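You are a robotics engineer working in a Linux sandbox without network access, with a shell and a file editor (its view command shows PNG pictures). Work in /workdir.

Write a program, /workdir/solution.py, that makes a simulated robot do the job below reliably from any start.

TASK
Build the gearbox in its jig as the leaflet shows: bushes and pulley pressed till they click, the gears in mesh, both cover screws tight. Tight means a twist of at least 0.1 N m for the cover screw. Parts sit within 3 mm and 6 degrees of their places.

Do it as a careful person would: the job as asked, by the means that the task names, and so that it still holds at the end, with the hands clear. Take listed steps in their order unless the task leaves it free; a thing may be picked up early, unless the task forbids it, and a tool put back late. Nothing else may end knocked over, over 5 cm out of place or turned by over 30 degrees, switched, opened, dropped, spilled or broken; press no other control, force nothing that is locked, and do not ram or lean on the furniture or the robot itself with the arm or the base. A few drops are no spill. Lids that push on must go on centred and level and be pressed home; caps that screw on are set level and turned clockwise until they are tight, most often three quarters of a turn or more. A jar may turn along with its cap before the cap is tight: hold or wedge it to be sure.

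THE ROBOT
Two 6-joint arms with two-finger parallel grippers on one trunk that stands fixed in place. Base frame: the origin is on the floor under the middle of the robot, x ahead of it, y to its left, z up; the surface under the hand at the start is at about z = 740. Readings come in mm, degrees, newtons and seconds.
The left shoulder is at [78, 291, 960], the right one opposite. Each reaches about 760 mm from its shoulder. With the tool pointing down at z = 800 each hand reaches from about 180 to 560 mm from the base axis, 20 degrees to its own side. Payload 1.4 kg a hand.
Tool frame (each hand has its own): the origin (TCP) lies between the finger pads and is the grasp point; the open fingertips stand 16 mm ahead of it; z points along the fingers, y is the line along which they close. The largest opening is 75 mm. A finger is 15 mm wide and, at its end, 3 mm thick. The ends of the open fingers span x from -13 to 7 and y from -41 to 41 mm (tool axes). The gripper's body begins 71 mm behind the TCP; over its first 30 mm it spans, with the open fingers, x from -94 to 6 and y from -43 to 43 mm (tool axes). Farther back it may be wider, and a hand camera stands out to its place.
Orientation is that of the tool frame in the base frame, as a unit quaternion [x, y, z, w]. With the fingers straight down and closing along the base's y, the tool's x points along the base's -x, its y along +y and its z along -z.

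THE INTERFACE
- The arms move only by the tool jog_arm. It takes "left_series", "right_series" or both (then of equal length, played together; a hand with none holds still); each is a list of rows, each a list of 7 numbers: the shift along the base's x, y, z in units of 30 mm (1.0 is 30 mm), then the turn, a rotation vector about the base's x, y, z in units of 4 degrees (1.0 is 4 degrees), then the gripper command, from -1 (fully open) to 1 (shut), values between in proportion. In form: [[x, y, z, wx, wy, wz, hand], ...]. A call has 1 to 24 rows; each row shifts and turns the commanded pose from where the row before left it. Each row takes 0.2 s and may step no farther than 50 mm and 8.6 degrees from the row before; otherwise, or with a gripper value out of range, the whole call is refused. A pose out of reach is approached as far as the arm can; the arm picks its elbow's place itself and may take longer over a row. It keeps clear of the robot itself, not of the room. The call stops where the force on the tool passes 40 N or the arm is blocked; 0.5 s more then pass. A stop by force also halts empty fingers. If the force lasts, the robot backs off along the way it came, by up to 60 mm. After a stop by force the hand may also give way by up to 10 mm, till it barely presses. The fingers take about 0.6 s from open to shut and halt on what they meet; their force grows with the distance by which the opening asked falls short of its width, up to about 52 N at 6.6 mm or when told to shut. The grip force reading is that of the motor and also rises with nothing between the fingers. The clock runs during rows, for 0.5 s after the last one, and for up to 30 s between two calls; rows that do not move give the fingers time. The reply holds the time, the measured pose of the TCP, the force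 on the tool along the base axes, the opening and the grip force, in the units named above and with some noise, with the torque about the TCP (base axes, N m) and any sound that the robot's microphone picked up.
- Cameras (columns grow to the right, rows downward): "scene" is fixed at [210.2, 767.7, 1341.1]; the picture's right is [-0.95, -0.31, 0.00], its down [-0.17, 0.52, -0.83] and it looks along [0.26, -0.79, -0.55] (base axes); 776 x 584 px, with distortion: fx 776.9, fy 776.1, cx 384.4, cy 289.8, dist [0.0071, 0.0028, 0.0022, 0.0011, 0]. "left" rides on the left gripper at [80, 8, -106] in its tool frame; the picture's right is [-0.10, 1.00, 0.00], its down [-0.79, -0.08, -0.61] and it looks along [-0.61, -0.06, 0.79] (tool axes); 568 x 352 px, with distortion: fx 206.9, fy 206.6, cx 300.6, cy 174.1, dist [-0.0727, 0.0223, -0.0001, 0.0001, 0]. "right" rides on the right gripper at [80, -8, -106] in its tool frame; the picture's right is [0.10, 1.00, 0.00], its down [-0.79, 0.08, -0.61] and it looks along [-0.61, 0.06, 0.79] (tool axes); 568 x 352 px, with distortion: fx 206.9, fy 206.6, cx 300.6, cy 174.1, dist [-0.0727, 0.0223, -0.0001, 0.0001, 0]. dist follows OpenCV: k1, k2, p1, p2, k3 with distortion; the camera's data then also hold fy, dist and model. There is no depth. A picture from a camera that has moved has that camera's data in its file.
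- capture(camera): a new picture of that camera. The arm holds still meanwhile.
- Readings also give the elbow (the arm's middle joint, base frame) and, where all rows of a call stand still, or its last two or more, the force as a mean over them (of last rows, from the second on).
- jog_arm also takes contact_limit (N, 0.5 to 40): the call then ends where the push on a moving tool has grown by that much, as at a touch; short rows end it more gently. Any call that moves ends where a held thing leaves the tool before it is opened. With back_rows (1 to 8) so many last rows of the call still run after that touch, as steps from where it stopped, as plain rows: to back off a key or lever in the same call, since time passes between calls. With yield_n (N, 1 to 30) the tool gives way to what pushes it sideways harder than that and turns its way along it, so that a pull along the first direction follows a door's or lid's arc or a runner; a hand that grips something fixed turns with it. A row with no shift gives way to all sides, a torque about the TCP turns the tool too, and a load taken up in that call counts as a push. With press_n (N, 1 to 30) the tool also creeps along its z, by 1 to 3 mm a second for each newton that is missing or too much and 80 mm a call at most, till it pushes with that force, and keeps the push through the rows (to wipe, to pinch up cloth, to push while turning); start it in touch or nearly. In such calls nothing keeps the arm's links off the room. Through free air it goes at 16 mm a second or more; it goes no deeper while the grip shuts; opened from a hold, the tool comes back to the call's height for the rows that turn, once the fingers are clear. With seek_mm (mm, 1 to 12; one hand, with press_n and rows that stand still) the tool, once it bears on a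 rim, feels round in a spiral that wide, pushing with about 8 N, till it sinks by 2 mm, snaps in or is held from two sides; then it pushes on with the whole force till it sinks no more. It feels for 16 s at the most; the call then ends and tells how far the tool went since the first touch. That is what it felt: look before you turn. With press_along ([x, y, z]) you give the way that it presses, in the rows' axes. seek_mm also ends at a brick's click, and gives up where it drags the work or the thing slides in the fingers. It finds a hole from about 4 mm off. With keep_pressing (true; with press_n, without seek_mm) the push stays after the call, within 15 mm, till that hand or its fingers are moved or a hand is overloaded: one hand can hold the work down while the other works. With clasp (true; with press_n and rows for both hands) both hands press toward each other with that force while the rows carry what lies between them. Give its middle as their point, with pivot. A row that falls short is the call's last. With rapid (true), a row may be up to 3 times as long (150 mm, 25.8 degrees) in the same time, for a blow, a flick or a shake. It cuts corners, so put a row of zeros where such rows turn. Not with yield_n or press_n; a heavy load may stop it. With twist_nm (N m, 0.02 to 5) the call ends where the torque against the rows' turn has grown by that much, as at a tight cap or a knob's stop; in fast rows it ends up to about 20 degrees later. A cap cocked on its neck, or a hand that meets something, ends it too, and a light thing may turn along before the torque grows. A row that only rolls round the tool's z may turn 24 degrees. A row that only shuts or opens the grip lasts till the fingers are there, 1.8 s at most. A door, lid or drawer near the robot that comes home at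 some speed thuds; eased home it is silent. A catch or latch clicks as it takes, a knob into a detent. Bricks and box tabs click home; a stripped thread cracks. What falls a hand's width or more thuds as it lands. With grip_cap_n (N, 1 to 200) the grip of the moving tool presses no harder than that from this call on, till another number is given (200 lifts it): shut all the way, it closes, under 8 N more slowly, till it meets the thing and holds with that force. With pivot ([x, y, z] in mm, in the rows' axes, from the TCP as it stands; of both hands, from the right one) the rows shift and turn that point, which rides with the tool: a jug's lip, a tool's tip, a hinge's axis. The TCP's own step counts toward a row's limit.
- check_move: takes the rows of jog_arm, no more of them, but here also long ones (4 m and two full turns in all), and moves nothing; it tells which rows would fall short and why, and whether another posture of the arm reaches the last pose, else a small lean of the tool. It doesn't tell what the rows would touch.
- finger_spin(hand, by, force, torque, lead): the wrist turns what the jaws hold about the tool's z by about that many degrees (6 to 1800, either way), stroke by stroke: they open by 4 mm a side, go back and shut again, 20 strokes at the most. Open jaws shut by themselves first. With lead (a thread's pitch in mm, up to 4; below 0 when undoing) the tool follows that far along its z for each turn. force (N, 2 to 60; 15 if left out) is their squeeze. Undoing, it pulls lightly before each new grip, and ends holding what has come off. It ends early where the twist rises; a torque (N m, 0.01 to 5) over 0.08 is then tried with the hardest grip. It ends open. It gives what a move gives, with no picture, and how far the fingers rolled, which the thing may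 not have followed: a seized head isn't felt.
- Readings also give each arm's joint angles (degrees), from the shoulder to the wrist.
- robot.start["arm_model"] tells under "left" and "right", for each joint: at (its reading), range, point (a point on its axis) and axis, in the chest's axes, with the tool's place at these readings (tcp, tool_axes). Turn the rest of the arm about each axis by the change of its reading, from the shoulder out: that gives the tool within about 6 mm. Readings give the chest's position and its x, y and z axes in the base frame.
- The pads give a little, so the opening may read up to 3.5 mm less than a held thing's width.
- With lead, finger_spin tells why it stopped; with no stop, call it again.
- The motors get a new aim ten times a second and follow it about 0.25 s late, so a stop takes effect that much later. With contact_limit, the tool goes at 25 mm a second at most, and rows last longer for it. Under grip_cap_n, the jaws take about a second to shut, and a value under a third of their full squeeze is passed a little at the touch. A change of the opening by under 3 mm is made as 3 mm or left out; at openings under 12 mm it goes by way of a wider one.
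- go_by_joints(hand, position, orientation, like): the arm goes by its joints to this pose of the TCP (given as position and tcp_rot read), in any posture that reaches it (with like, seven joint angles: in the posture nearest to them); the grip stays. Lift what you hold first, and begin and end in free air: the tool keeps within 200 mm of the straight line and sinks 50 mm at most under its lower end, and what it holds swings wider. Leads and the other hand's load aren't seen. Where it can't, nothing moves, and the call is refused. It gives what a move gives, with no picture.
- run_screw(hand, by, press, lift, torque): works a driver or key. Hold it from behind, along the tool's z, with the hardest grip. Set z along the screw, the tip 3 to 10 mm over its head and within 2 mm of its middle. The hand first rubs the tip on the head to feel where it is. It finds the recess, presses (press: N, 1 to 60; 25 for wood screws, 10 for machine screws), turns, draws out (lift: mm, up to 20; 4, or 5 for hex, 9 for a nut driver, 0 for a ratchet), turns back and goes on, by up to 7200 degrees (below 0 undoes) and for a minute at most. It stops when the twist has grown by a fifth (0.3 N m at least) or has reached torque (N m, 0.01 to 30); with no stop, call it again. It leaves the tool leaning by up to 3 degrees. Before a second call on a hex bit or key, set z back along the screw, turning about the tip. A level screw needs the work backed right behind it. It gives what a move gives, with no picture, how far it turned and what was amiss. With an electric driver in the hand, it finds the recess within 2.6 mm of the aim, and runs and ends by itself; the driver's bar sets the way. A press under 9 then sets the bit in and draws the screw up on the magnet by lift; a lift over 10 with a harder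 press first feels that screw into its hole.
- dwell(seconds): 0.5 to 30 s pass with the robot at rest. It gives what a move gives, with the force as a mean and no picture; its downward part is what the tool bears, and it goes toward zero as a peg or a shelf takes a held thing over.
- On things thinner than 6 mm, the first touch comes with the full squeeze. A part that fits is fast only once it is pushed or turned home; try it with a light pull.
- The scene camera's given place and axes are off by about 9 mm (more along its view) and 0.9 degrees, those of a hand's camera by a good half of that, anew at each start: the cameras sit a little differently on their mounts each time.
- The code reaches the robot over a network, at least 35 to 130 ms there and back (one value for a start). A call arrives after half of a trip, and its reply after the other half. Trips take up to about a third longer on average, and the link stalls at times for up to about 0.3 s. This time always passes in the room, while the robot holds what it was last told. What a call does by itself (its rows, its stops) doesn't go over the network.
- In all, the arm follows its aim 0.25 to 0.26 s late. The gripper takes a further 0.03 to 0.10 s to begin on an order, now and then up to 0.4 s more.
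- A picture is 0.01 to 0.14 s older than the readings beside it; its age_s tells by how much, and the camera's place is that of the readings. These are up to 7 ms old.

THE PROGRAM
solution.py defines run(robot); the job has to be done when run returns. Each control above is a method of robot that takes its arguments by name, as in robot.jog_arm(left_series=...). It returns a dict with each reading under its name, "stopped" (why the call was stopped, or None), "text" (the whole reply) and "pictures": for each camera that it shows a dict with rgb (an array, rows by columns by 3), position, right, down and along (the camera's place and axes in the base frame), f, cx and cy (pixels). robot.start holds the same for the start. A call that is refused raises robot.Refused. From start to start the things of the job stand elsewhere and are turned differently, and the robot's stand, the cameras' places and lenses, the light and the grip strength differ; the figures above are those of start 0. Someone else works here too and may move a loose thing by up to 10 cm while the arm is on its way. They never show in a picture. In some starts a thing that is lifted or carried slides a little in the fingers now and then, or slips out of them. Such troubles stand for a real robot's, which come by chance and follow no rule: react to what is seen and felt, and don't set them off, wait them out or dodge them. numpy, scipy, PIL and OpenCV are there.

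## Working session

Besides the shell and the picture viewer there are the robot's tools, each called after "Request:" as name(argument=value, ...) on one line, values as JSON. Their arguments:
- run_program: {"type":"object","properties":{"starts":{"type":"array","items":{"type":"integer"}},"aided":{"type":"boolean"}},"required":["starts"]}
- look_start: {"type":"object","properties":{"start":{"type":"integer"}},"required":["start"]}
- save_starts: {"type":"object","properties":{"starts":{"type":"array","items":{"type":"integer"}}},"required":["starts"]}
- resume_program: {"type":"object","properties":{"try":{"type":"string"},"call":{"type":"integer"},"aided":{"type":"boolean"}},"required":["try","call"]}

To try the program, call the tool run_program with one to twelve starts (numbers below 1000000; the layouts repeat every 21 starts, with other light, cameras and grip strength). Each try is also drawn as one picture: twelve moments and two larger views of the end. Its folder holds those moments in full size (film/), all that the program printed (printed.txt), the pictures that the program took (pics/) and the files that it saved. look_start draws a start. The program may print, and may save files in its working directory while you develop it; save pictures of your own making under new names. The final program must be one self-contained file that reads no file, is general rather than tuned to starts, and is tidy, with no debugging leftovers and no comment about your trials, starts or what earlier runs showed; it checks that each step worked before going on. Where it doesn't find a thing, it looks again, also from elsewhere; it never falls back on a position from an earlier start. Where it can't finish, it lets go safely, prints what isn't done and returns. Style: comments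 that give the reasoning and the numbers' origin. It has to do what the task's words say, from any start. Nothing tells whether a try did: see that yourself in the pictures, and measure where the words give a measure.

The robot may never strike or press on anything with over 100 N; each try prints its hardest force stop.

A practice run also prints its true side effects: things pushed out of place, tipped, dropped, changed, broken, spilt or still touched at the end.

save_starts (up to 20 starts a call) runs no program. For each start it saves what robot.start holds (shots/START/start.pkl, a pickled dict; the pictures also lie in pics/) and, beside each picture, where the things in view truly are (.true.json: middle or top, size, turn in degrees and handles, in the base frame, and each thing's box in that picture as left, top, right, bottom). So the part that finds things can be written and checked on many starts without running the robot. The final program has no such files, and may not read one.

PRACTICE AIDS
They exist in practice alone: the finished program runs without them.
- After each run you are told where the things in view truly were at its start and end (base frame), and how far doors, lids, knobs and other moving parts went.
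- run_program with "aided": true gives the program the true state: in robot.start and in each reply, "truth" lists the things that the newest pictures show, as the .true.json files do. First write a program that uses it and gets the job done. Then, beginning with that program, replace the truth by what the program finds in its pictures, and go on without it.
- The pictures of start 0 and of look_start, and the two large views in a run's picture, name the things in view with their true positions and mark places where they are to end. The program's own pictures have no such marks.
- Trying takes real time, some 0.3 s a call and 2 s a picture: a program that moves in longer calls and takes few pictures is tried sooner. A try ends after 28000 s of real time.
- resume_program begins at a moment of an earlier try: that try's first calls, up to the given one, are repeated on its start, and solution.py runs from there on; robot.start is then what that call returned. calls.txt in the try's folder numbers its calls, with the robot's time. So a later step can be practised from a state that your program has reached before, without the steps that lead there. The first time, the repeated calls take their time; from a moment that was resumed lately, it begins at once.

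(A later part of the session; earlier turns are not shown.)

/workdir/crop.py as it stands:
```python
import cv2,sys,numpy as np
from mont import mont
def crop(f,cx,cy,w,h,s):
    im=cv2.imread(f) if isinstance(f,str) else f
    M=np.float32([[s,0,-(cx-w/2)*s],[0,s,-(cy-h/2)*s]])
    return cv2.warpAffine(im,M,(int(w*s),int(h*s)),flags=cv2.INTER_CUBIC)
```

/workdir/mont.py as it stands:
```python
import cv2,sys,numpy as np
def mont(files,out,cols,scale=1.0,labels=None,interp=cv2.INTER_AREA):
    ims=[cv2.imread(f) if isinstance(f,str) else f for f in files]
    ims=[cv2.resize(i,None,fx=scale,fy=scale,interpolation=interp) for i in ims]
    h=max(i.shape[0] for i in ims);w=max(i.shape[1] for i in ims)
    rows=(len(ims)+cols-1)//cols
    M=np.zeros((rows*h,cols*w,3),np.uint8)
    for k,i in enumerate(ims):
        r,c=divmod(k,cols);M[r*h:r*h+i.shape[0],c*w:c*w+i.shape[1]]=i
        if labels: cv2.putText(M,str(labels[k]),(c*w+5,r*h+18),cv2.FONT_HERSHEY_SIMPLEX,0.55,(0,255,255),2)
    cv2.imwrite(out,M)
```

View /workdir/v/a.png

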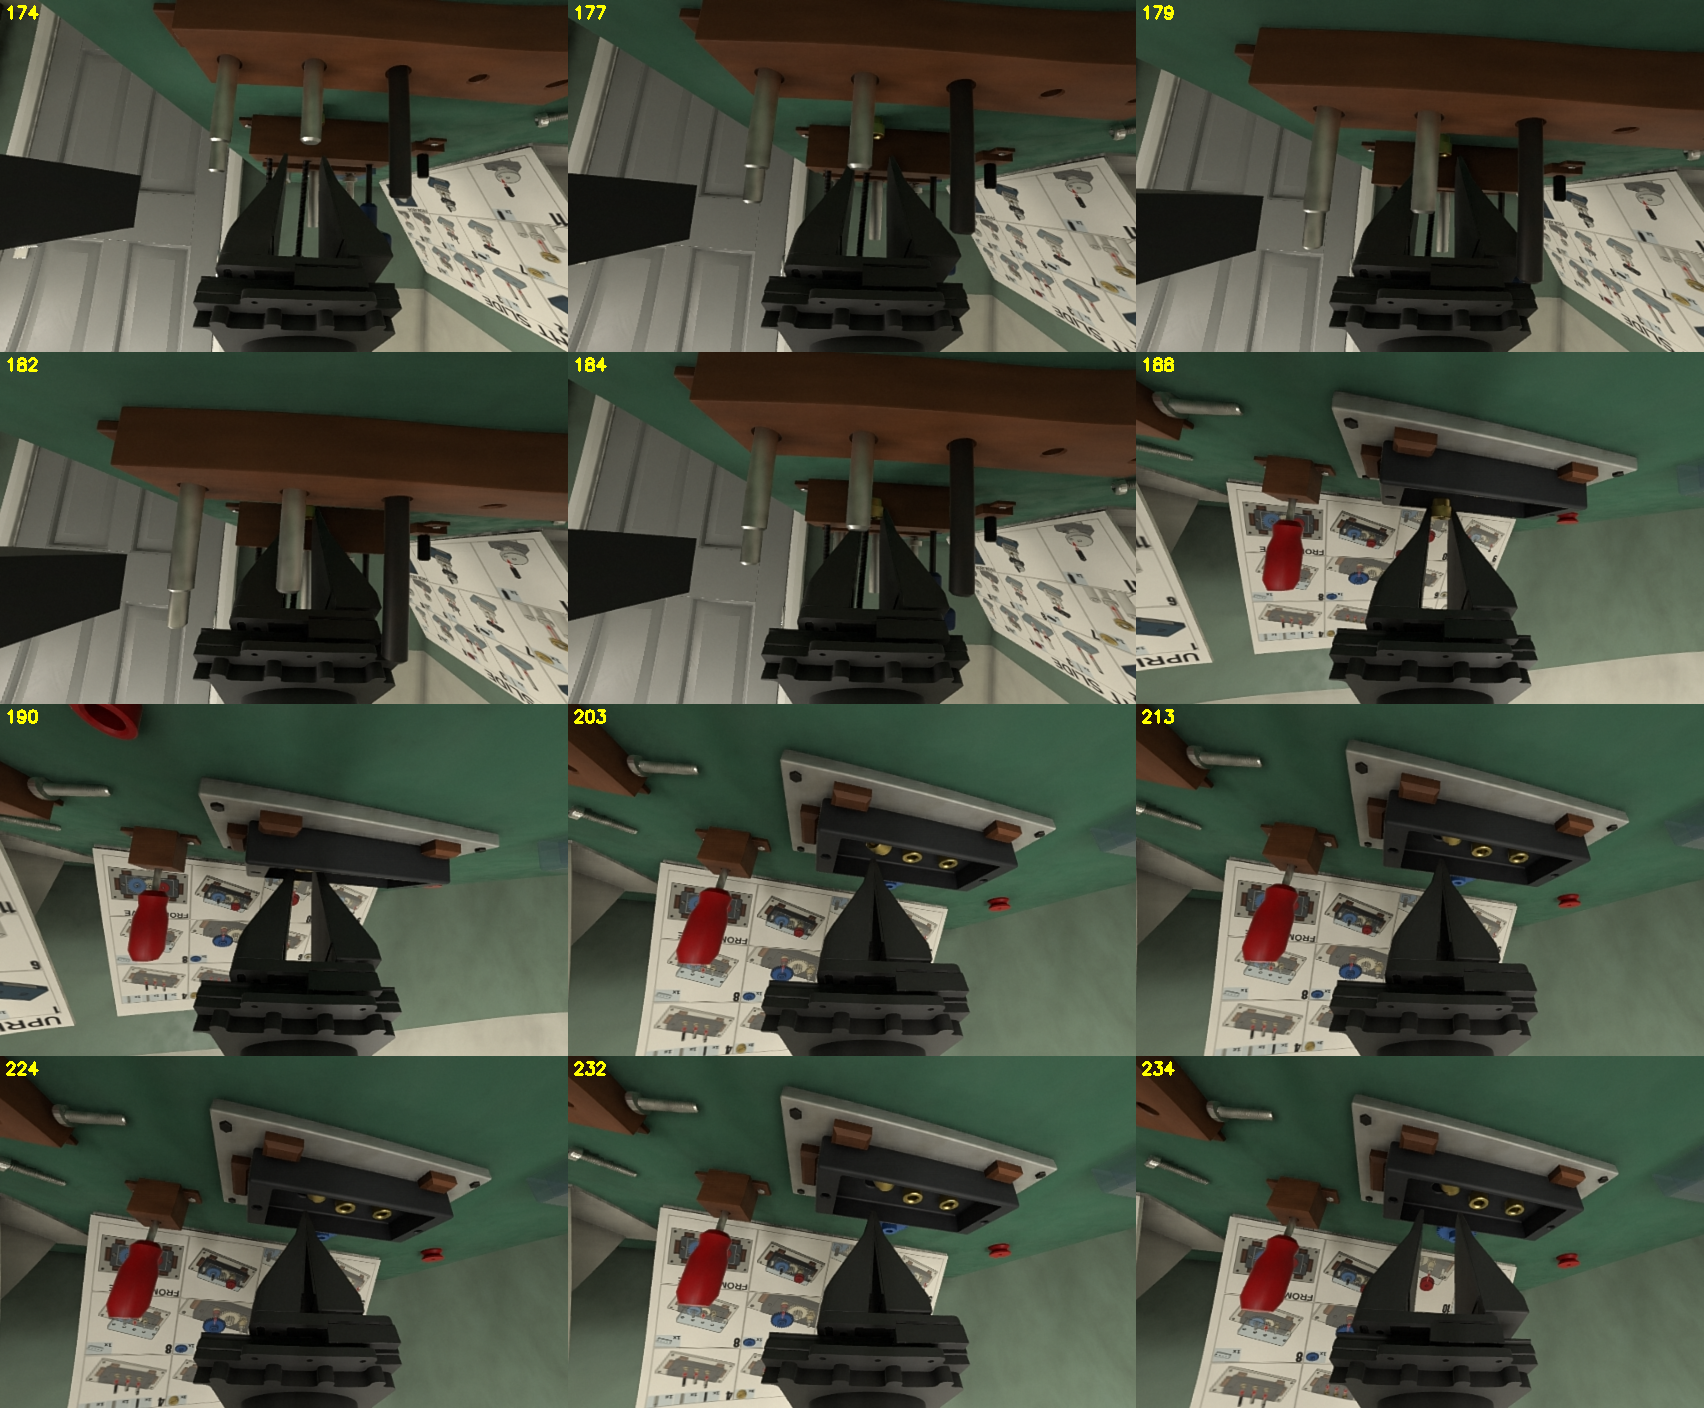

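```bash
cd /workdir; python3 - <<'E'
from mont import mont
from crop import crop
ids=[179,182,184,188,190,203,213,224,234]
ims=[crop(f'runs/036_start101/pics/{i:03d}_right.png',305,155,110,75,5) for i in ids]
import numpy as np
ims=[np.clip((i/255.)**0.6*255,0,255).astype('uint8') for i in ims]
mont(ims,'v/a.png',3,1.0,ids)
E
ls runs/036_start100/pics | grep png | head -130 | tr '\n' ' '; cat runs/036_start100/printed.txt
```

```text
000_left.png 000_right.png 000_scene.png 003_right.png 006_right.png 009_right.png 011_right.png 014_right.png 016_right.png 018_right.png 022_left.png 025_left.png 027_left.png 030_left.png 032_left.png 035_left.png 037_left.png 039_left.png 042_left.png 045_left.png 047_left.png 051_right.png 054_right.png 056_right.png 059_right.png 063_left.png 066_left.png 068_left.png 071_left.png 075_right.png 077_right.png 080_right.png 082_right.png 087_left.png 090_left.png 092_left.png 094_left.png 099_right.png 101_right.png 104_right.png 106_right.png 109_right.png 110_right.png 114_right.png 116_right.png 119_right.png 121_right.png 123_right.png 127_right.png 129_right.png 132_right.png 134_right.png 146_right.png 148_right.png 151_right.png 153_right.png 161_right.png 163_right.png 166_right.png 168_right.png 179_right.png 181_right.png 184_right.png 189_right.png 191_right.png 193_right.png 195_right.png 206_right.png 217_right.png 219_right.png 224_right.png 227_right.png 230_right.png 232_right.png 255_right.png 286_right.png 307_right.png 317_right.png 325_right.png 334_right.png 337_right.png 339_right.png 347_right.png 351_right.png 353_right.png 356_left.png 358_left.png 361_left.png 363_left.png 366_right.png 368_right.png 370_right.png 372_right.png 376_left.png 378_left.png 380_left.png 382_left.png 385_right.png 387_right.png 389_right.png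 391_right.png 396_left.png 398_left.png 400_left.png 402_left.png 406_right.png 408_right.png 410_right.png 413_right.png 416_left.png 418_left.png 420_left.png 422_left.png 425_right.png 427_right.png 430_right.png 432_right.png 434_right.png 436_right.png 439_left.png 441_left.png 443_left.png 445_left.png 449_right.png 451_right.png 453_right.png 455_right.png 458_left.png 460_left.png 462_left.png Trying again: the bush is no longer where it was.
Trying again: the bush did not click.
Trying again: the bush is not between the fingers.
Trying again: not to be found: bush.
Trying again: not to be found: bush.
Trying again: not to be found: bush.
Trying again: not to be found: bush.
Trying again: not to be found: bush.
Gave up: not to be found: bush. Not done: bush, bush, stepped shaft, short shaft, black shaft, cream gear, pinion, spacer, blue gear, cover, screw, screw, pulley
```

View /workdir/v/a.png

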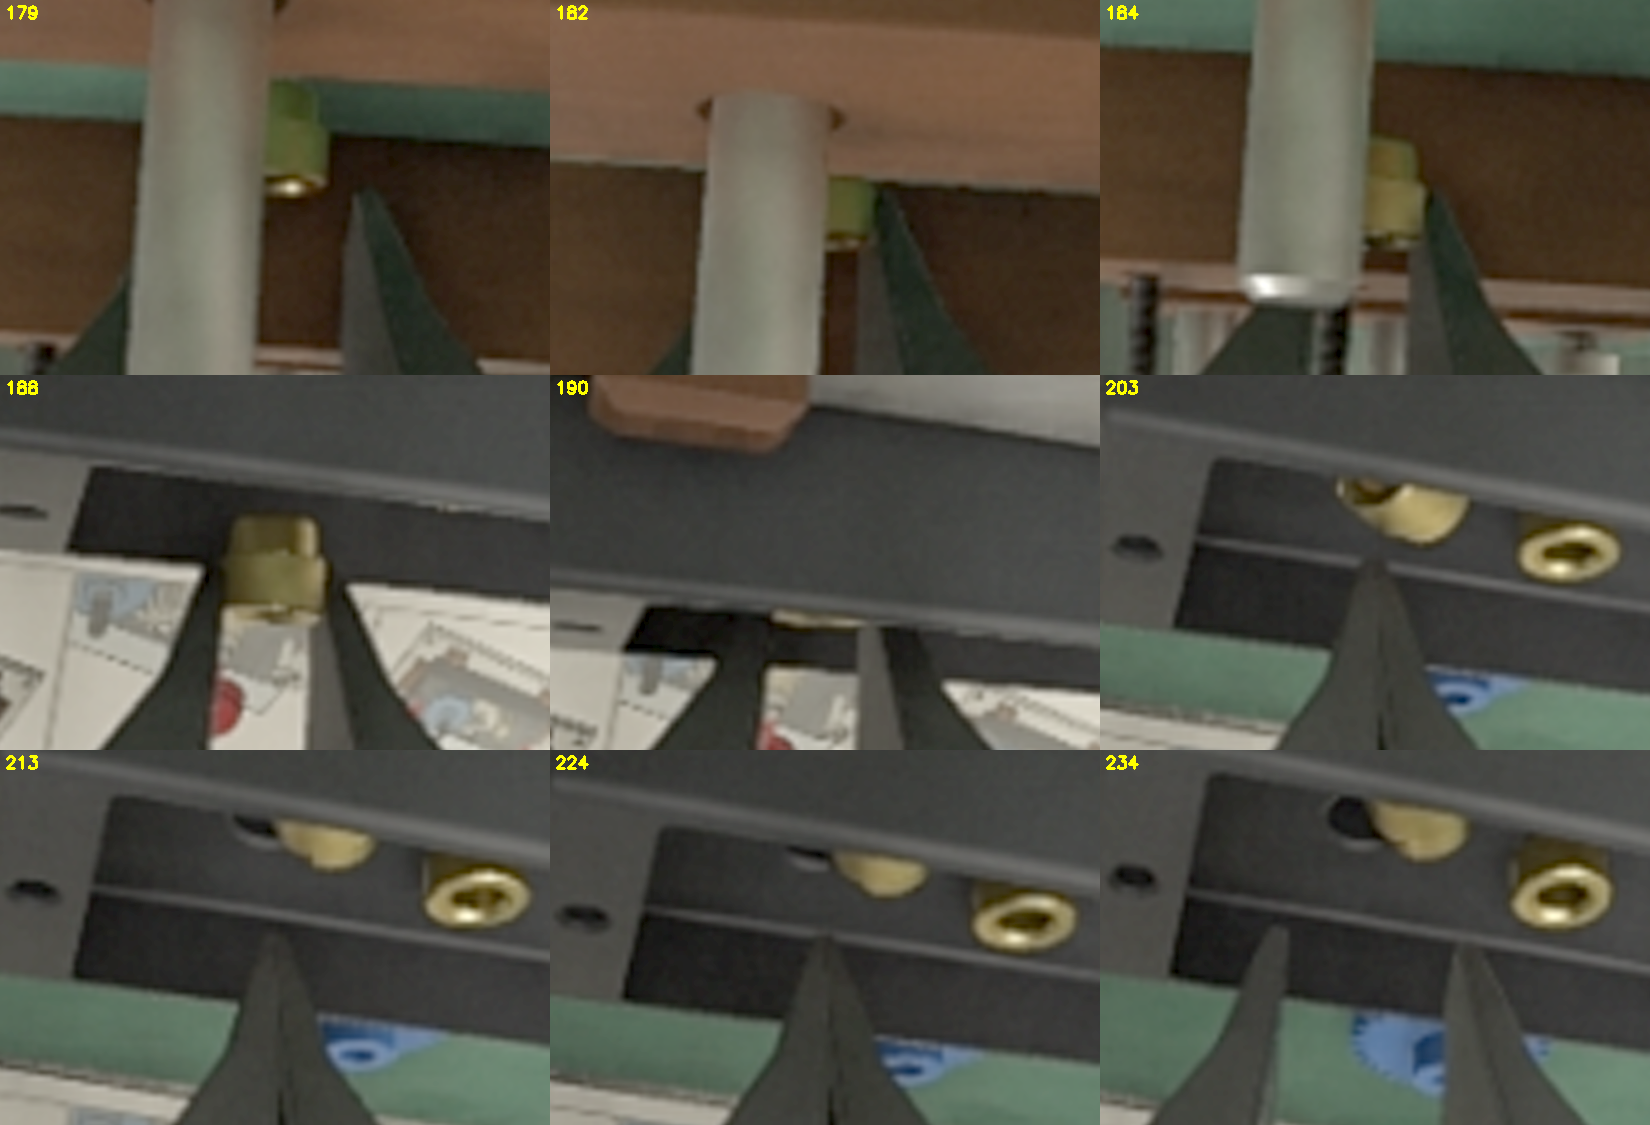

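```bash
cd /workdir; python3 - <<'E'
from mont import mont
from crop import crop
ids=[161,163,166,168,179,181,184,189,191,193,195,206,217,219,224,227,230,232,255,286,307,317,325,334,337,339,347,351]
ims=[crop(f'runs/036_start100/pics/{i:03d}_right.png',305,155,140,100,3) for i in ids]
import numpy as np
ims=[np.clip((i/255.)**0.7*255,0,255).astype('uint8') for i in ims]
mont(ims,'v/a.png',4,1.0,ids)
E

```

```text
(no output)
```

View /workdir/v/a.png

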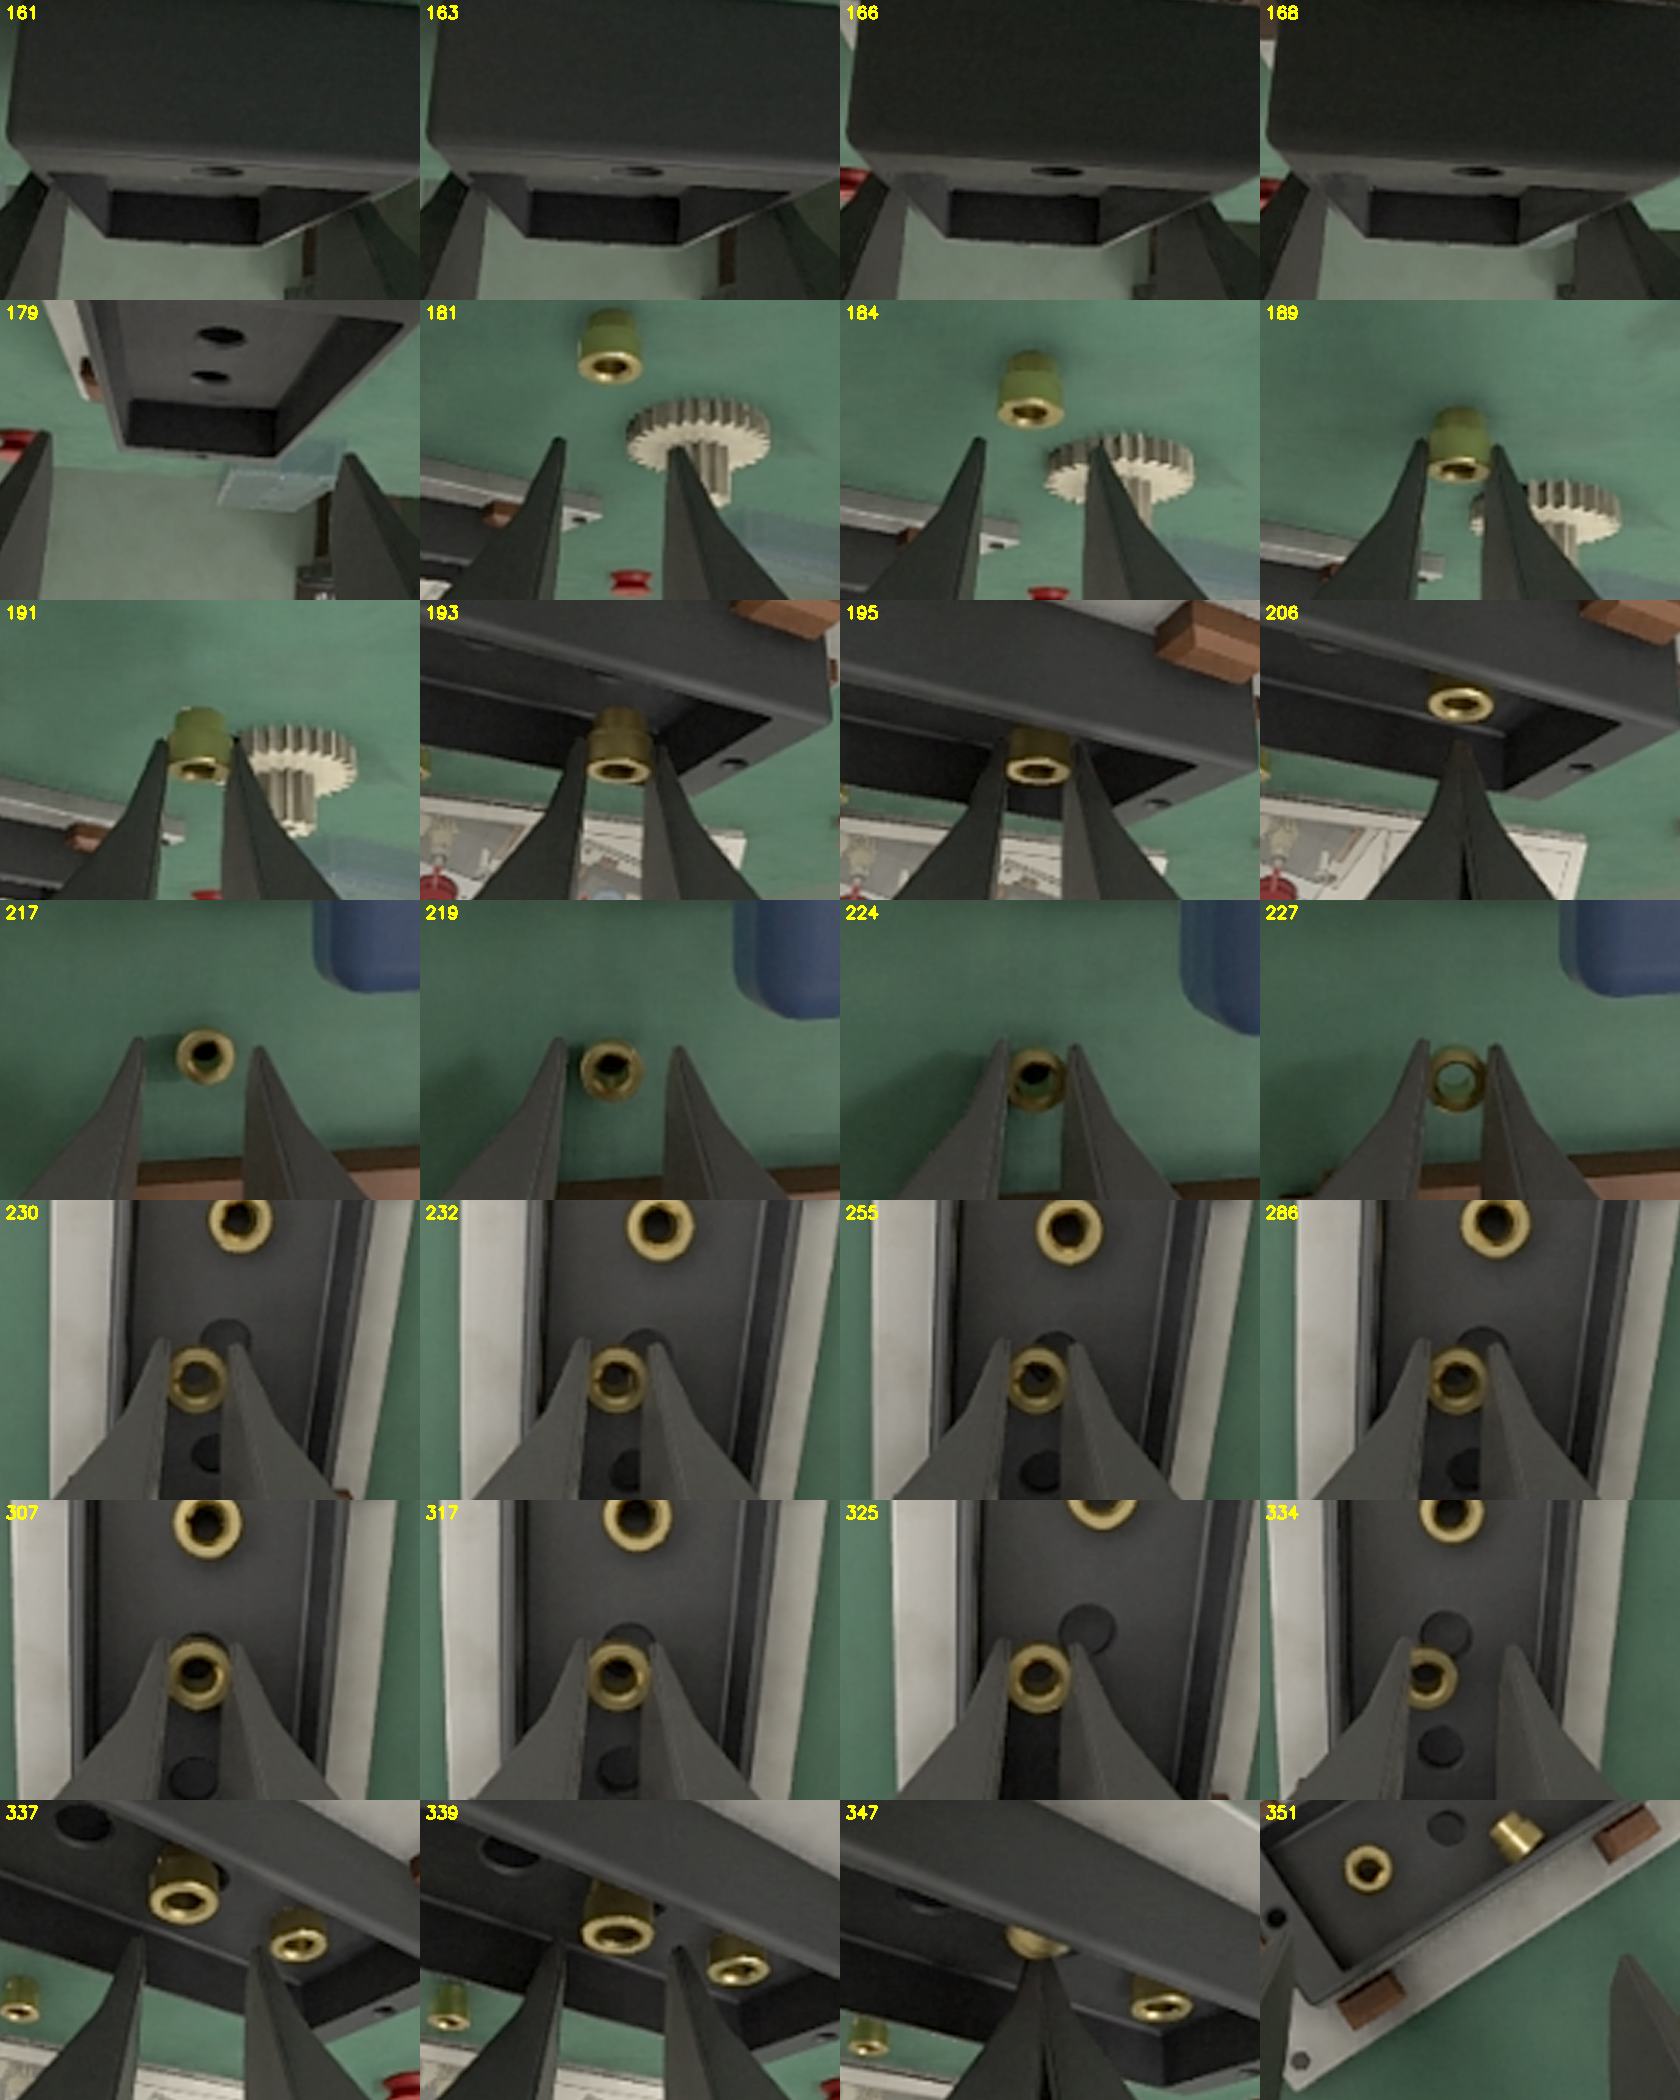

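```bash
cd /workdir; cat src/j_plan.py
```

```text
from i_survey import *
# ---------------------------------------------------------------- choosing grasps

# For each part: the width where it is held, and how far above its foot the fingers end, as a rule and at most.
HOLDS = {"case": (59.0, 11.0, 14), "cover": (59.0, 6.0, 14), "bush": (14.1, 7.3, 10), "stepped shaft": (8.0, 32.0, 38),
         "short shaft": (8.0, 30.0, 36), "black shaft": (8.0, 34.0, 50), "cream gear": (20.5, 12.0, 19),
         "pinion": (13.5, 12.0, 20), "spacer": (14.0, 2.0, 5), "blue gear": (16.2, 9.0, 12.5), "pulley": (32.0, 1.5, 9),
         "screw": (9.6, 1.2, 2.5), "driver": (28.0, 70.0, 76)}
PITCHES = range(-50, 61, 5)


def tool_over(point, yaw, pitch):
    """The tool's pose at which the fingers reach down to `point`, the pads' ends right above it."""
    R = tool_axes(yaw, pitch)
    # A fingertip's two corners are rounded by 3 mm about these points.
    lowest = min(R[2] @ corner for corner in ((4, 0, 13), (-3.8, 0, 13))) - 3
    middle = R @ (np.interp(pitch, (-45, -15, 0, 15, 45), (-8, -2.5, 0, 1.5, 2.5)), 0, 12)
    return pose(np.asarray(point) - [middle[0], middle[1], lowest], R)


class Grip:
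    """A way to hold a part: the tool's pose in the part's frame, the width between the pads, the gap
    beside each pad as the hand comes down, and a cost for what makes it less sure than the best.
    Where the hand comes down at another pose, `askew`, the part swivels into line as the fingers shut."""

    def __init__(self, T, width, cost, slack=5.0, askew=None):
        self.T, self.width, self.cost, self.slack = T, width, cost, slack
        self.approach = T if askew is None else askew


@functools.cache
def grips(name, makeshift=False):
    """The ways to hold a part. Makeshift ones only serve to fetch it out of a tight or far place."""
    # The finger's edges slope evenly, and the camera sees best, at a pitch of about 15 degrees.
    slant = lambda pitch: ((pitch - 15) / 35) ** 2
    if name in ("case", "cover"):
        across = [Grip(tool_over((x, 0, height), 0, pitch), 59.0, slant(pitch) / 2 + (x / 30) ** 2 + extra)
                  for pitch in PITCHES for x in range(-60, 61, 15)
                  for height, extra in ((HOLDS[name][1], 0), (14, 1))[:2 if pitch > 45 else 1]]
        by_end_wall = [Grip(tool_over((65 * end, 0, 11), 90, pitch), 14.0, 2 + slant(pitch)) for pitch in PITCHES for end in (-1, 1)]
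        return across + by_end_wall if name == "case" else across
    variants = [(0, 0, 5)] + makeshift * [(0, 0, 2.5), (-4, 0, 2.5), (4, 0, 2.5), (0, 1, 2.5), (-4, 1, 2.5), (4, 1, 2.5)]
    width, height, highest = HOLDS[name]
    found = []
    for pitch, (aside, high, slack) in itertools.product(PITCHES, variants):
        cost = slant(pitch) + abs(aside) / 2 + 2 * high + (5 - slack) / 2
        if name == "screw":
            # Standing a screw up adds 85 degrees to the pitch, so it is best taken at -30. One that lies
            # badly can be fetched by its two ends, or by its shank, which needs room to swivel.
            cost = (cost if makeshift else ((pitch + 30) / 12) ** 2) / 2
            over = lambda along, above, yaw: inverse(lying(0, 0, 0)) @ tool_over((along, 0, TABLE + above), yaw, pitch)
            found += [Grip(over(31.5 + aside / 2, (height, highest)[high], yaw), width, cost, slack) for yaw in (0, 180)]
            if makeshift and not aside and not high:
                found += [Grip(over(16.7, 0.8, yaw), 33.4, cost + 2, slack) for yaw in (90, 270)]
            if makeshift and slack == 5:
                found += [Grip(over(13, 0.8, yaw), 4.8, cost + 2 + abs(skew) / 30, 3.5 + 20 * abs(np.sin(np.radians(skew))),
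                               over(13, 0.8, yaw + skew)) for yaw in (0, 180) for skew in (-58, -44, -30, -15, 0, 15, 30, 44, 58)]
        elif pitch >= -25:
            found.append(Grip(tool_over((aside, 0, (height, highest)[high]), 0, pitch), width, cost, slack))
    return found


def likenesses(name, T):
    """The poses in which a part at T looks the same and can be held in the same way."""
    step = 180 if name in ("case", "cover") else 360 if lean(T) > 45 else 10
    return np.array([T @ upright(0, 0, 0, yaw) for yaw in range(0, 360, step)])


class Stop:
    """A pose at which a hand takes or leaves a part, coming straight down by `rise` mm."""

    def __init__(self, planner, arm, part_T, grip, taking, rise, least):
        self.part, self.things, self.arm, self.part_T, self.grip = planner.part, planner.things, arm, part_T, grip
        self.T, self.taking, self.rise, self.least = part_T @ (grip.approach if taking else grip.T), taking, rise, least
        self.opening = min(75, grip.width + 2 * (grip.slack if taking else 3))

    def room(self):
        space = Space(self.arm, self.opening, self.things)
        # The fingertips come close to whatever the part stands on, so the lowest pose counts less.
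        room = space.room(self.T)
        room = room + 8 if room > 0 else -1
        for height in (5, *np.arange(15, self.rise + 6, 12)) if room > 0 else ():
            room = min(room, space.room(shifted(self.T, height * UP)))
        return room

    def hidden(self):
        """Whether something stands between the hand's camera and the part."""
        eye, middle = apply(self.T, self.arm.calibration.mount[:3, 3]) + 7 * UP, apply(self.part_T, self.part.middle)
        return cast(eye, unit(middle - eye)[None], self.things)[0][0] < norm(middle - eye)

    def has_way_out(self):
        space = Space(self.arm, self.opening, self.things, apply(inverse(self.grip.T), self.part.skin))
        return space.way_out(shifted(self.T, self.rise * UP)) is not None

    @property
    def cost(self):
        return np.inf if self.room < 1.0 else self.least + 6 / self.room + 1.5 * (self.taking and self.hidden)


def strain(arm, T, rise):
    """How awkward tool poses are for the arm: a nearly stretched arm is unsteady, and a wrist far
    round leaves no room to correct."""
    both = np.array([T, T])
    both[1, :, 2, 3] += rise
    joints, spare = joints_for(arm.side, inverse(arm.calibration.base) @ both)
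    joints = joints - arm.calibration.values[0]
    spare = np.minimum(spare + 1.5, np.minimum(joints - LOWEST, HIGHEST - joints).min(-1)).min(0)
    return np.where(spare < 2, np.inf, 12 / np.maximum(spare, 2) + (joints[0, :, 4] / 70) ** 2 + (joints[0, :, 5] / 130) ** 2)


def cheapest(candidates):
    """The best of some stops, without working out the room of those that can't win."""
    best, lowest = None, np.inf
    for stop in candidates:
        if stop.least + 0.8 >= lowest:
            break
        if stop.cost < lowest and stop.has_way_out:
            best, lowest = stop, stop.cost
    return best


class Planner:
    """Works out how to bring one part to its place: in one go, or by way of a rest on the bench,
    where it is taken again with another grip or by the other hand."""

    def __init__(self, cell, part, things=None):
        self.cell, self.part, self.known = cell, part, {}
        self.things = [thing for thing in things or cell.things if thing is not part]

    def stops(self, arm, grip, T, rise=None):
        """The reachable stops, the least awkward first, for leaving the part at T from `rise` mm above,
        or else for taking it there."""
        key = arm.side, id(grip), T.tobytes(), rise
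            poses, taking = likenesses(self.part.name, T), rise is None
            rise = self.part.lift if taking else rise
            tools = poses @ (grip.approach if taking else grip.T)
            least = strain(arm, tools, rise)
            for other, tried in self.part.attempts if taking else ():
                least += 3 * (other is arm) * (np.abs(tools - tried)[:, :3, :3].max((1, 2)) < 0.25)
            self.known[key] = [Stop(self, arm, poses[n], grip, taking, rise, least[n]) for n in np.argsort(least) if least[n] < np.inf]

    def ways_to_take(self, T, makeshift=True):
        """The stops at which the part can be taken at T, one for each arm and grip, roughly the best first."""
        choices = [self.stops(arm, grip, T) for arm in self.cell.arms.values() for grip in grips(self.part.name, makeshift)]
        return filter(None, map(cheapest, sorted(filter(None, choices), key=lambda stops: stops[0].grip.cost + stops[0].least)))

    def cost_to_take(self):
        return min((stop.grip.cost + stop.cost for stop in itertools.islice(self.ways_to_take(self.part.T), 12)), default=np.inf)

    def leg(self, start, goal, rise, limit=np.inf, ways=None):
        """The best way to take the part at `start` and leave it at `goal`: its cost and the two stops.
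        `ways` may list the pairs of an arm and a grip to choose from."""
        pairs = []
        for arm, grip in itertools.product(self.cell.arms.values(), grips(self.part.name)) if ways is None else ways:
            picks = self.stops(arm, grip, start)
            places = picks and self.stops(arm, grip, goal, rise)
            if places:
                pairs.append((grip.cost + picks[0].least + places[0].least, grip, picks, places))
        best = limit, None, None
        for least, grip, picks, places in sorted(pairs, key=lambda pair: pair[0]):
            if least + 1.5 >= best[0]:
                break
            place = cheapest(places)
            pick = place and cheapest(picks)
            if pick and grip.cost + pick.cost + place.cost < best[0]:
                best = grip.cost + pick.cost + place.cost, pick, place
        return best

    def rests(self):
        """Free places on the bench for the part, those with most room and nearest to an arm first."""
        name, jig = self.part.name, self.cell.jig
        spots = jig + np.array(list(itertools.product(range(-205, 60, 15), range(-165, 290, 15), [0])))
        others = [thing for thing in self.things if thing.name != "bench"]
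        room = np.min([gap_to(spots + 5 * UP, thing, 90) for thing in others], axis=0)
        out = np.min([norm((spots - base)[:, :2]) for base in BASES.values()], axis=0)
        rank, chosen = np.maximum(np.abs(out - 390), 40) / 4 - np.minimum(room, 70), []
        for n in np.argsort(rank):
            if room[n] > min(self.part.reach, 30) + 12 and all(norm(spots[n] - other) > 50 for other in chosen):
                chosen.append(spots[n])
        for spot in chosen[:14]:
            for yaw in range(0, 360, 30) if name == "screw" else range(0, 180, 15) if name in ("case", "cover") else [0]:
                T = lying(*(spot - 20 * circle(np.radians(yaw)))[:2], yaw) if name == "screw" else upright(*spot, yaw)
                skin = apply(T, self.part.skin)
                if (skin[:, :2] > jig[:2] - [225, 900]).all() and skin[:, 1].max() < jig[1] + 300 \
                        and min(gap_to(skin, thing).min() for thing in others) > 10:
                    yield T

    def to_rest(self, goal, rise, limit=np.inf, later=None):
        """The two stops of a carry to a rest from which `goal` is reached at a cost under `limit`.
        `later` is the planner for the bench as it will be by then."""
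        best, ways = (None, None), [(stop.arm, stop.grip) for stop in itertools.islice(self.ways_to_take(self.part.T), 60)]
        for rest in self.rests() if ways else ():
            onward = (later or self).leg(rest, goal, rise, limit - 2)
            if onward[1]:
                cost, pick, place = self.leg(self.part.T, rest, 15, limit - onward[0], ways)
                if pick:
                    limit, best = cost + onward[0], (pick, place)
        return best

    def first_leg(self, goal, rise):
        """The two stops of the first carry toward `goal`, if there is one, and whether that ends at the goal."""
        cost, pick, place = self.leg(self.part.T, goal, rise)
        # A rest on the way costs time and one more grasp, and a shaft won't stand on the bench.
        if cost > 10 and self.part.name not in RACK:
            detour = self.to_rest(goal, rise, cost - 6)
            if detour[0]:
                return *detour, False
        return pick, place, True

    def raking(self, driver, hook):
        """How to drag the part, with the driver's tip set down at the point `hook`, to where it is easily taken:
        the stops at which the driver is taken and set down, and the way of the drag."""
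        others, ends = [thing for thing in self.things if thing.name not in ("bench", "driver")], []
        skin = apply(self.part.T, self.part.skin)
        for way in circle(np.radians(np.arange(0, 360, 15))):
            for length in range(10, 141, 10):
                if min(gap_to(skin + length * way, thing).min() for thing in others) < 3 + length / 25:
                    break
                pick = length % 20 == 0 and next(self.ways_to_take(shifted(self.part.T, length * way), False), None)
                if pick:
                    ends.append((pick.cost + 20 / pick.room + length / 40, length * way))
        tool = Planner(self.cell, driver, self.things)
        for _, drag in sorted(ends, key=lambda end: end[0]):
            for pick in tool.ways_to_take(driver.T, False):
                for place in tool.stops(pick.arm, pick.grip, pose(hook), self.part.high[2] + 10)[:8]:
                    end = Stop(tool, pick.arm, shifted(place.part_T, drag), pick.grip, False, place.rise, 0)
                    if strain(pick.arm, end.T[None], end.rise)[0] < np.inf and min(place.room, end.room) > 12:
                        return pick, place, drag
        raise Failed(f"no hand can take the {self.part.name}")
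```

```bash
cd /workdir; cat src/i_survey.py; cat build.py; cat dev_run.py
```

```text
from h_cell import *
# ---------------------------------------------------------------- finding the jig and the parts

# The loose parts in the order in which they are sought, the plainest first: how many there are, their
# materials, the height at which they show best, and their least width and their area at that height.
KIT = {"case": (1, [BLACK], 13, 30, 8500), "cover": (1, [GLASS], 11, 30, 8500), "blue gear": (1, [BLUE], 4, 22, 1740),
       "cream gear": (1, [CREAM], 4, 22, 1740), "pulley": (1, [RED], 7, 15, 800), "spacer": (1, [RED], 4.5, 4, 150),
       "pinion": (1, [BRASS], 5, 9, 330), "bush": (3, [BRASS], 7, 4, 160), "screw": (2, [STEEL, WHITE], 3.5, 3, 180)}
OUR_SIDE = np.array([(-233, -312), (175, 311)])     # from the jig: just inside the bench's edges, the leaflet and the other kit
MATCH = 0.45                                        # a part's outline matches by 0.6 to 0.9 where it lies, and under 0.3 elsewhere


class Survey(Cell):
    """Finds the jig, calibrates the arms on it, and finds the parts."""

    def glimpses(self):
        """Pictures that may show the jig, each with the doubt of its camera's pose."""
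        scene_doubt, hand_doubt = spread_of(shift=(12, 12, 12), turns=(1, 1, 1)), spread_of(shift=(25, 25, 10), turns=(3, 3, 3))
        yield View(self.robot.start["pictures"]["scene"]), scene_doubt
        for side, y in (("left", 110), ("right", -110)):
            self.make_room(self.arms[side])
            self.travel(self.arms[side], pose((380, y, 1030), tool_axes(0, 25)))
            yield self.picture(side), hand_doubt
            yield self.picture("scene"), scene_doubt

    def find_jig(self):
        for view, spread in self.glimpses():
            found = fixtures(Chart((300, -400), (800, 400)).plate(view))
            landmarks = [found[name] for name in ("jig", "rack", "holder")]
            swing_view(view, landmarks, list(found.values()), 1.4)
            matched, expected = fit_view(view, landmarks, lambda: list(found.values()), view.given, spread, 7)[2:]
            self.tell("jig", found["jig"].at, matched, expected)
            if matched > max(150, 0.5 * expected):
                self.fixtures, self.landmarks = found, landmarks
                self.parts = [Part(name, pose(self.jig + at)) for name, (at, _) in RACK.items()]
                self.keep_off = [Thing("parts", [box(*OUR_SIDE.T, (0, 27), UNKNOWN)], pose(self.jig))]
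                return
        raise Failed("the jig is not to be seen")

    def calibrate(self, arm):
        """Look at the jig in unlike postures till the arm's errors are known. Gives the views."""
        self.make_room(arm)
        outward, views, fingers = 1 if arm.side == "left" else -1, [], 0
        # Each: how far to the arm's side of the jig to aim, from how far, the hand's pitch and its yaw from the arm's plane.
        postures = ((0, 320, 10, 0), (40, 250, -10, 0), (60, 220, 25, -50), (0, 200, 25, 50), (20, 190, 0, -100),
                    (0, 180, 40, 0), (-40, 190, -20, 40), (0, 170, 10, 0))
        for number, (aside, distance, pitch, yaw) in enumerate(postures * 2):
            if len(views) >= 7 and number >= len(postures) and fingers >= 2:
                return views
            target, space = self.jig + (-20, aside * outward, 10), self.space(arm, 75)
            for farther, flatter in itertools.product((0, 30, 60), range(0, 41, 8)):
                R = tool_axes(heading(target - BASES[arm.side]) + yaw * outward, pitch + flatter)
                T = pose(target - R @ (camera_mount(arm.side)[:3, 3] + (distance + farther) * unit(np.array([-0.25, 0, 1]))), R)
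                opening = (75, 0)[number % 2]
                if arm.calibration.joints_for(T)[1] > 3 and space.room(T) > (25, 25, 18, 13)[min(len(views), 3)] \
                        and space.route(T) is not None:
                    self.travel(arm, T, opening)
                    view = self.look(arm)
                    views += [view] * (view.matched > 0)
                    fingers += self.sight_fingers(arm, view)
                    break
        if len(views) < 5 or not fingers:
            raise Failed(f"the {arm.side} camera does not make out the jig and its own fingers")
        return views

    def fit_outline(self, part, sightings, doubt=0.0, known=None, sag=0.0):
        """Match a part on the bench to its outline in some views, searching `doubt` mm around first.
        It is expected at the pose `known`, and the cameras' height may be off by `sag` mm.
        Gives the share of the outline that matches."""
        if doubt:
            seek_thing(part, sightings, disc(doubt), np.arange(-3, 4) * 50 / part.reach if part.oblong else (0,))
        spread = spread_of(shift=(1.4, 1.4, sag), turns=(sag / 4, sag / 4, 3 * part.oblong), lever=part.at - part.centre)
        return fit_thing(part, sightings, spread, known)

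    def find_leaflet(self, views):
        """The leaflet stands close behind the parts, so the hands have to know where."""
        standing = self.landmarks + self.parts
        chart = Chart(self.jig[:2] + (70, -310), self.jig[:2] + (230, 300))
        x, y, yaw = chart.foot_of_sheet({view: view.open_to(standing + view.hands) for view in views}, 420)
        self.tell("leaflet", x - self.jig[0], y - self.jig[1], yaw)
        self.fixtures["leaflet"] = Thing("leaflet", [sheet(-1, -215, 215)], upright(x, y, TABLE, yaw))

    def trials(self, name, patch):
        """The poses in which a part could make this patch on a chart."""
        middle = patch.mean(0)
        yaw = heading(np.linalg.eigh(np.cov(patch.T))[1][:, 1])
        if name == "screw":
            return [lying(*(middle - 19 * circle(np.radians(way))[:2]), way) for way in (yaw, yaw + 180)]
        return [upright(*middle, TABLE, yaw)]

    def search(self, name, chart, masks):
        """The places on a chart where the views show a part of this kind, the best match first."""
        materials, height, thinnest, area = KIT[name][1:]
        found = []
        patches = [patch for patch in chart.patches(chart.shares(masks, height, materials), thinnest)
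                   if 0.35 < len(patch) * chart.STEP ** 2 / area < 3]
        for patch in patches[:12]:
            middle = np.r_[patch.mean(0), TABLE + height]
            pixels = {view: view.project(middle)[0] for view in masks}
            views = [view for view, pixel in pixels.items() if view.shows(pixel, 8) and masks[view][int(pixel[1]), int(pixel[0])]]
            views = sorted(views, key=lambda view: norm(view.eye - middle) / view.focal[0])[:3]
            parts = [Part(name, T) for T in self.trials(name, patch)]
            shares = [self.fit_outline(part, [(view, self.things + view.hands + [part]) for view in views], 9 if part.reach > 40 else 4)
                      for part in parts]
            self.tell("candidate", name, middle, round(len(patch) * chart.STEP ** 2 / area, 2), len(views), np.array(shares))
            found.append((max(shares), parts[np.argmax(shares)]))
        return [part for share, part in sorted(found, key=lambda pair: -pair[0]) if share > MATCH]

    def find_in(self, views, wanted, low, high):
        """Add the parts named in `wanted` that the views show between two corners. Gives the names still wanted."""
        standing = [thing for name, thing in self.fixtures.items() if name != "bench"]
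        masks = {view: view.open_to(standing + view.hands) for view in views}
        chart, wanted = Chart(low, high), list(wanted)
        for part, view in itertools.product(self.parts, views):
            view.cover_up(masks[view], part)
        for name in [name for name in KIT if name in wanted]:
            for part in self.search(name, chart, masks):
                if name in wanted and all(gap_to(part.centre[None], other)[0] > 2 for other in self.parts):
                    wanted.remove(name)
                    self.parts.append(part)
                    for view in views:
                        view.cover_up(masks[view], part)
        return wanted

    def sweep(self, distance, aside):
        """Views that together cover our side of the bench, each turned `aside` from the arm's plane."""
        views = []
        for side, spots in (("left", ((-150, 60), (-150, 220), (50, 220), (100, 60))),
                            ("right", ((-150, -90), (-110, -250), (70, -230), (100, -70)))):
            for spot in spots:
                target = self.jig + (*spot, 0)
                views.append(self.peer(target, distance, 65, heading(target - BASES[side]) + aside, self.arms[side]))
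        return [view for view in views if view]

    def find_parts(self, wanted, views=None):
        """Look over the bench, again and from elsewhere if need be, till all the wanted parts are found."""
        for distance, aside in ((230, 0), (180, 45), (180, -45), (160, 0)):
            wanted, views = self.find_in(views or self.sweep(distance, aside), wanted, *(self.jig[:2] + OUR_SIDE)), None
            if not wanted:
                return
        raise Failed("not to be found: " + ", ".join(wanted))

    def survey(self):
        self.find_jig()
        views = self.calibrate(self.arms["right"]) + self.calibrate(self.arms["left"])
        for view in views:
            view.T = self.arms[view.side].calibration.expect(view.joints, view.play)[0]
        views += self.sweep(230, 0)
        self.find_leaflet(views)
        self.find_parts([name for name, (count, *_) in KIT.items() for _ in range(count)], views)
        self.keep_off = []
"""python3 build.py dev|final -> solution.py"""
import sys,glob,re,ast
mode=sys.argv[1]
out=[]
for f in sorted(glob.glob('/workdir/src/[0a-l]_*.py')):
    t=''.join(l for l in open(f) if not re.match(r'from [a-l]_\w+ import \*',l))
    out.append(t.strip('\n'))
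text=out[0]+'\n'+'\n\n\n'.join(out[1:])+'\n'
if mode=='final':
    text=text.replace('    def tell(self, *words):\n        pass\n\n','')
    text=re.sub(r'^( *)self\.tell\("(?:LOST)".*\n',lambda m:m.group(1)+'print(f"Trying again: {trouble}.")\n',text,flags=re.M)
    text=re.sub(r'^ *self\.tell\(.*\n','',text,flags=re.M)
    text=re.sub(r'^( *)\w+ = (.*)  # dev\n',r'\1\2\n',text,flags=re.M)
    assert 'tell(' not in text and 'truth' not in text and 'describe' not in text
else:
    d=open('/workdir/dev_run.py').read()
    d=d.replace("; sys.path.insert(0,'/workdir/src')",'').replace('from l_job import *\n','')
    text+='\n\n'+d
tree=ast.parse(text)
# unused local names and unused top-level names / methods
for fn in ast.walk(tree):
    if isinstance(fn,ast.FunctionDef) and mode=='final':
        st={n.id for n in ast.walk(fn) if isinstance(n,ast.Name) and isinstance(n.ctx,ast.Store)}
        ld={n.id for n in ast.walk(fn) if isinstance(n,ast.Name) and isinstance(n.ctx,ast.Load)}
        un=(st|{a.arg for a in fn.args.args})-ld-{'_','self'}
        if un: print('unused in',fn.name,un)
        if len(re.findall(r'\b'+fn.name+r'\b',text))<2 and not fn.name.startswith('__') : print('never used',fn.name)
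if mode=='final':
    for n in tree.body:
        if isinstance(n,ast.Assign):
            for t in ast.walk(n.targets[0]):
                if isinstance(t,ast.Name) and len(re.findall(r'\b'+t.id+r'\b',text))<2: print('never used',t.id)
open(sys.argv[2] if len(sys.argv)>2 else '/workdir/solution.py','w').write(text)
print(mode,len(text.split('\n')),'lines')
"""runs the job from src with logging; truth (if aided) is only logged"""
import sys,os,pickle,time,traceback; sys.path.insert(0,'/workdir/src')
from l_job import *
np.set_printoptions(linewidth=220,suppress=True,precision=1)
KIND={'gearbox case':'case','gearbox cover':'cover','flanged bush':'bush','cream double gear':'cream gear','brass pinion':'pinion','gear spacer':'spacer','cover screw':'screw','red pulley':'pulley','red cross screwdriver':'driver'}
def log(*a):
    with open('log.txt','a') as f: print(*[round(float(x),2) if isinstance(x,(float,np.floating)) else x for x in a],file=f)
class Spy:
    cap=2000
    def __init__(s,robot): s.r=robot;s.start=robot.start;s.Refused=robot.Refused;s.known={};s.n=0;s.pics=0;s.truth=robot.start.get('truth');s.t=0
    def __getattr__(s,name):
        def f(**k):
            r=getattr(s.r,name)(**k);s.n+=1;s.last=r;s.t=r.get('time_s',s.t)
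            if r.get('truth'): s.truth=r['truth']
            if s.t>s.cap: raise TimeoutError
            if name=='capture': s.pics+=1
            else:
                h=[l for l in r['text'].split('\n') if l.startswith('heard') or 'out of reach' in l]
                if h or r['stopped']: log('  !!',s.n,*h,(r['stopped'] or '')[:110])
            return r
        return f
JIG={0:(540,40),12:(540,40),15:(540,40),1:(590,-10),2:(590,-10),20:(590,-10),3:(540,90),4:(490,90),5:(490,-10),6:(490,40),19:(490,40),7:(590,-60),16:(590,-60),18:(590,-60),8:(490,-60),17:(490,-60),9:(540,-10),11:(540,-10),10:(590,-110),13:(540,-60),14:(540,-110)}
class Dev(Job):
    @property
    def off(s): return s.jig-[*JIG[int(os.getcwd().split('start')[-1])%21],740]
    def tell(s,*a):
        if a[0]=='look' and (a[2] and norm(a[4][:3])<1.5 or a[3]<25): return
        if a[0] in('candidate','fingers'): return
        log(*a,*(['#%d t%.0f cpu%.0f'%(s.robot.n,s.robot.t,time.process_time())] if a[0] in('=====','LOST','FAILED','strokes','jig','===== rake','===== aside') else []))
    def truth(s,p):
        ts=[t for t in s.robot.truth or [] if KIND.get(t['name'],t['name'])==p.name]
        if not ts: return 'est %s'%p.centre
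        t=min(ts,key=lambda t:norm(np.array(t['centre'])+s.off-p.centre))
        return 'true %s tilt %s yaw %s | err %s lean %.1f'%(np.array(t['centre']),t.get('tilt'),t.get('yaw'),p.centre-s.off-t['centre'],lean(p.T))
    def describe(s,st):
        T=st.T;yaw=heading(np.cross(T[:3,1],UP));p=np.degrees(np.arctan2(T[:3,2]@circle(np.radians(yaw)),-T[2,2]))
        return '%s y%d p%d at%s room%.1f least%.1f'%(st.arm.side[0],yaw,round(p),T[:3,3].round(),st.room,st.least)
    def look(s,arm):
        v=super().look(arm)
        with open('log.pkl','ab') as f: pickle.dump(dict(name='%d'%s.robot.n,count=s.robot.pics,pic={k:x for k,x in s.robot.last['pictures'][arm.side].items() if k!='rgb'},side=arm.side,T=v.T,opening=arm.opening,mount=arm.calibration.mount,jig=s.jig,truth=s.robot.truth,held=arm.held and arm.held.name,parts=[(p.name,p.T.copy()) for p in s.parts]),f)
        return v
def run(robot):
    j=Dev(Spy(robot))
    try: j.build()
    except Exception: log(traceback.format_exc());print('EXC')
    log('END calls',j.robot.n,'pics',j.robot.pics,'t',j.robot.t,'cpu',time.process_time(),'MB',__import__('resource').getrusage(0).ru_maxrss//1024)
```

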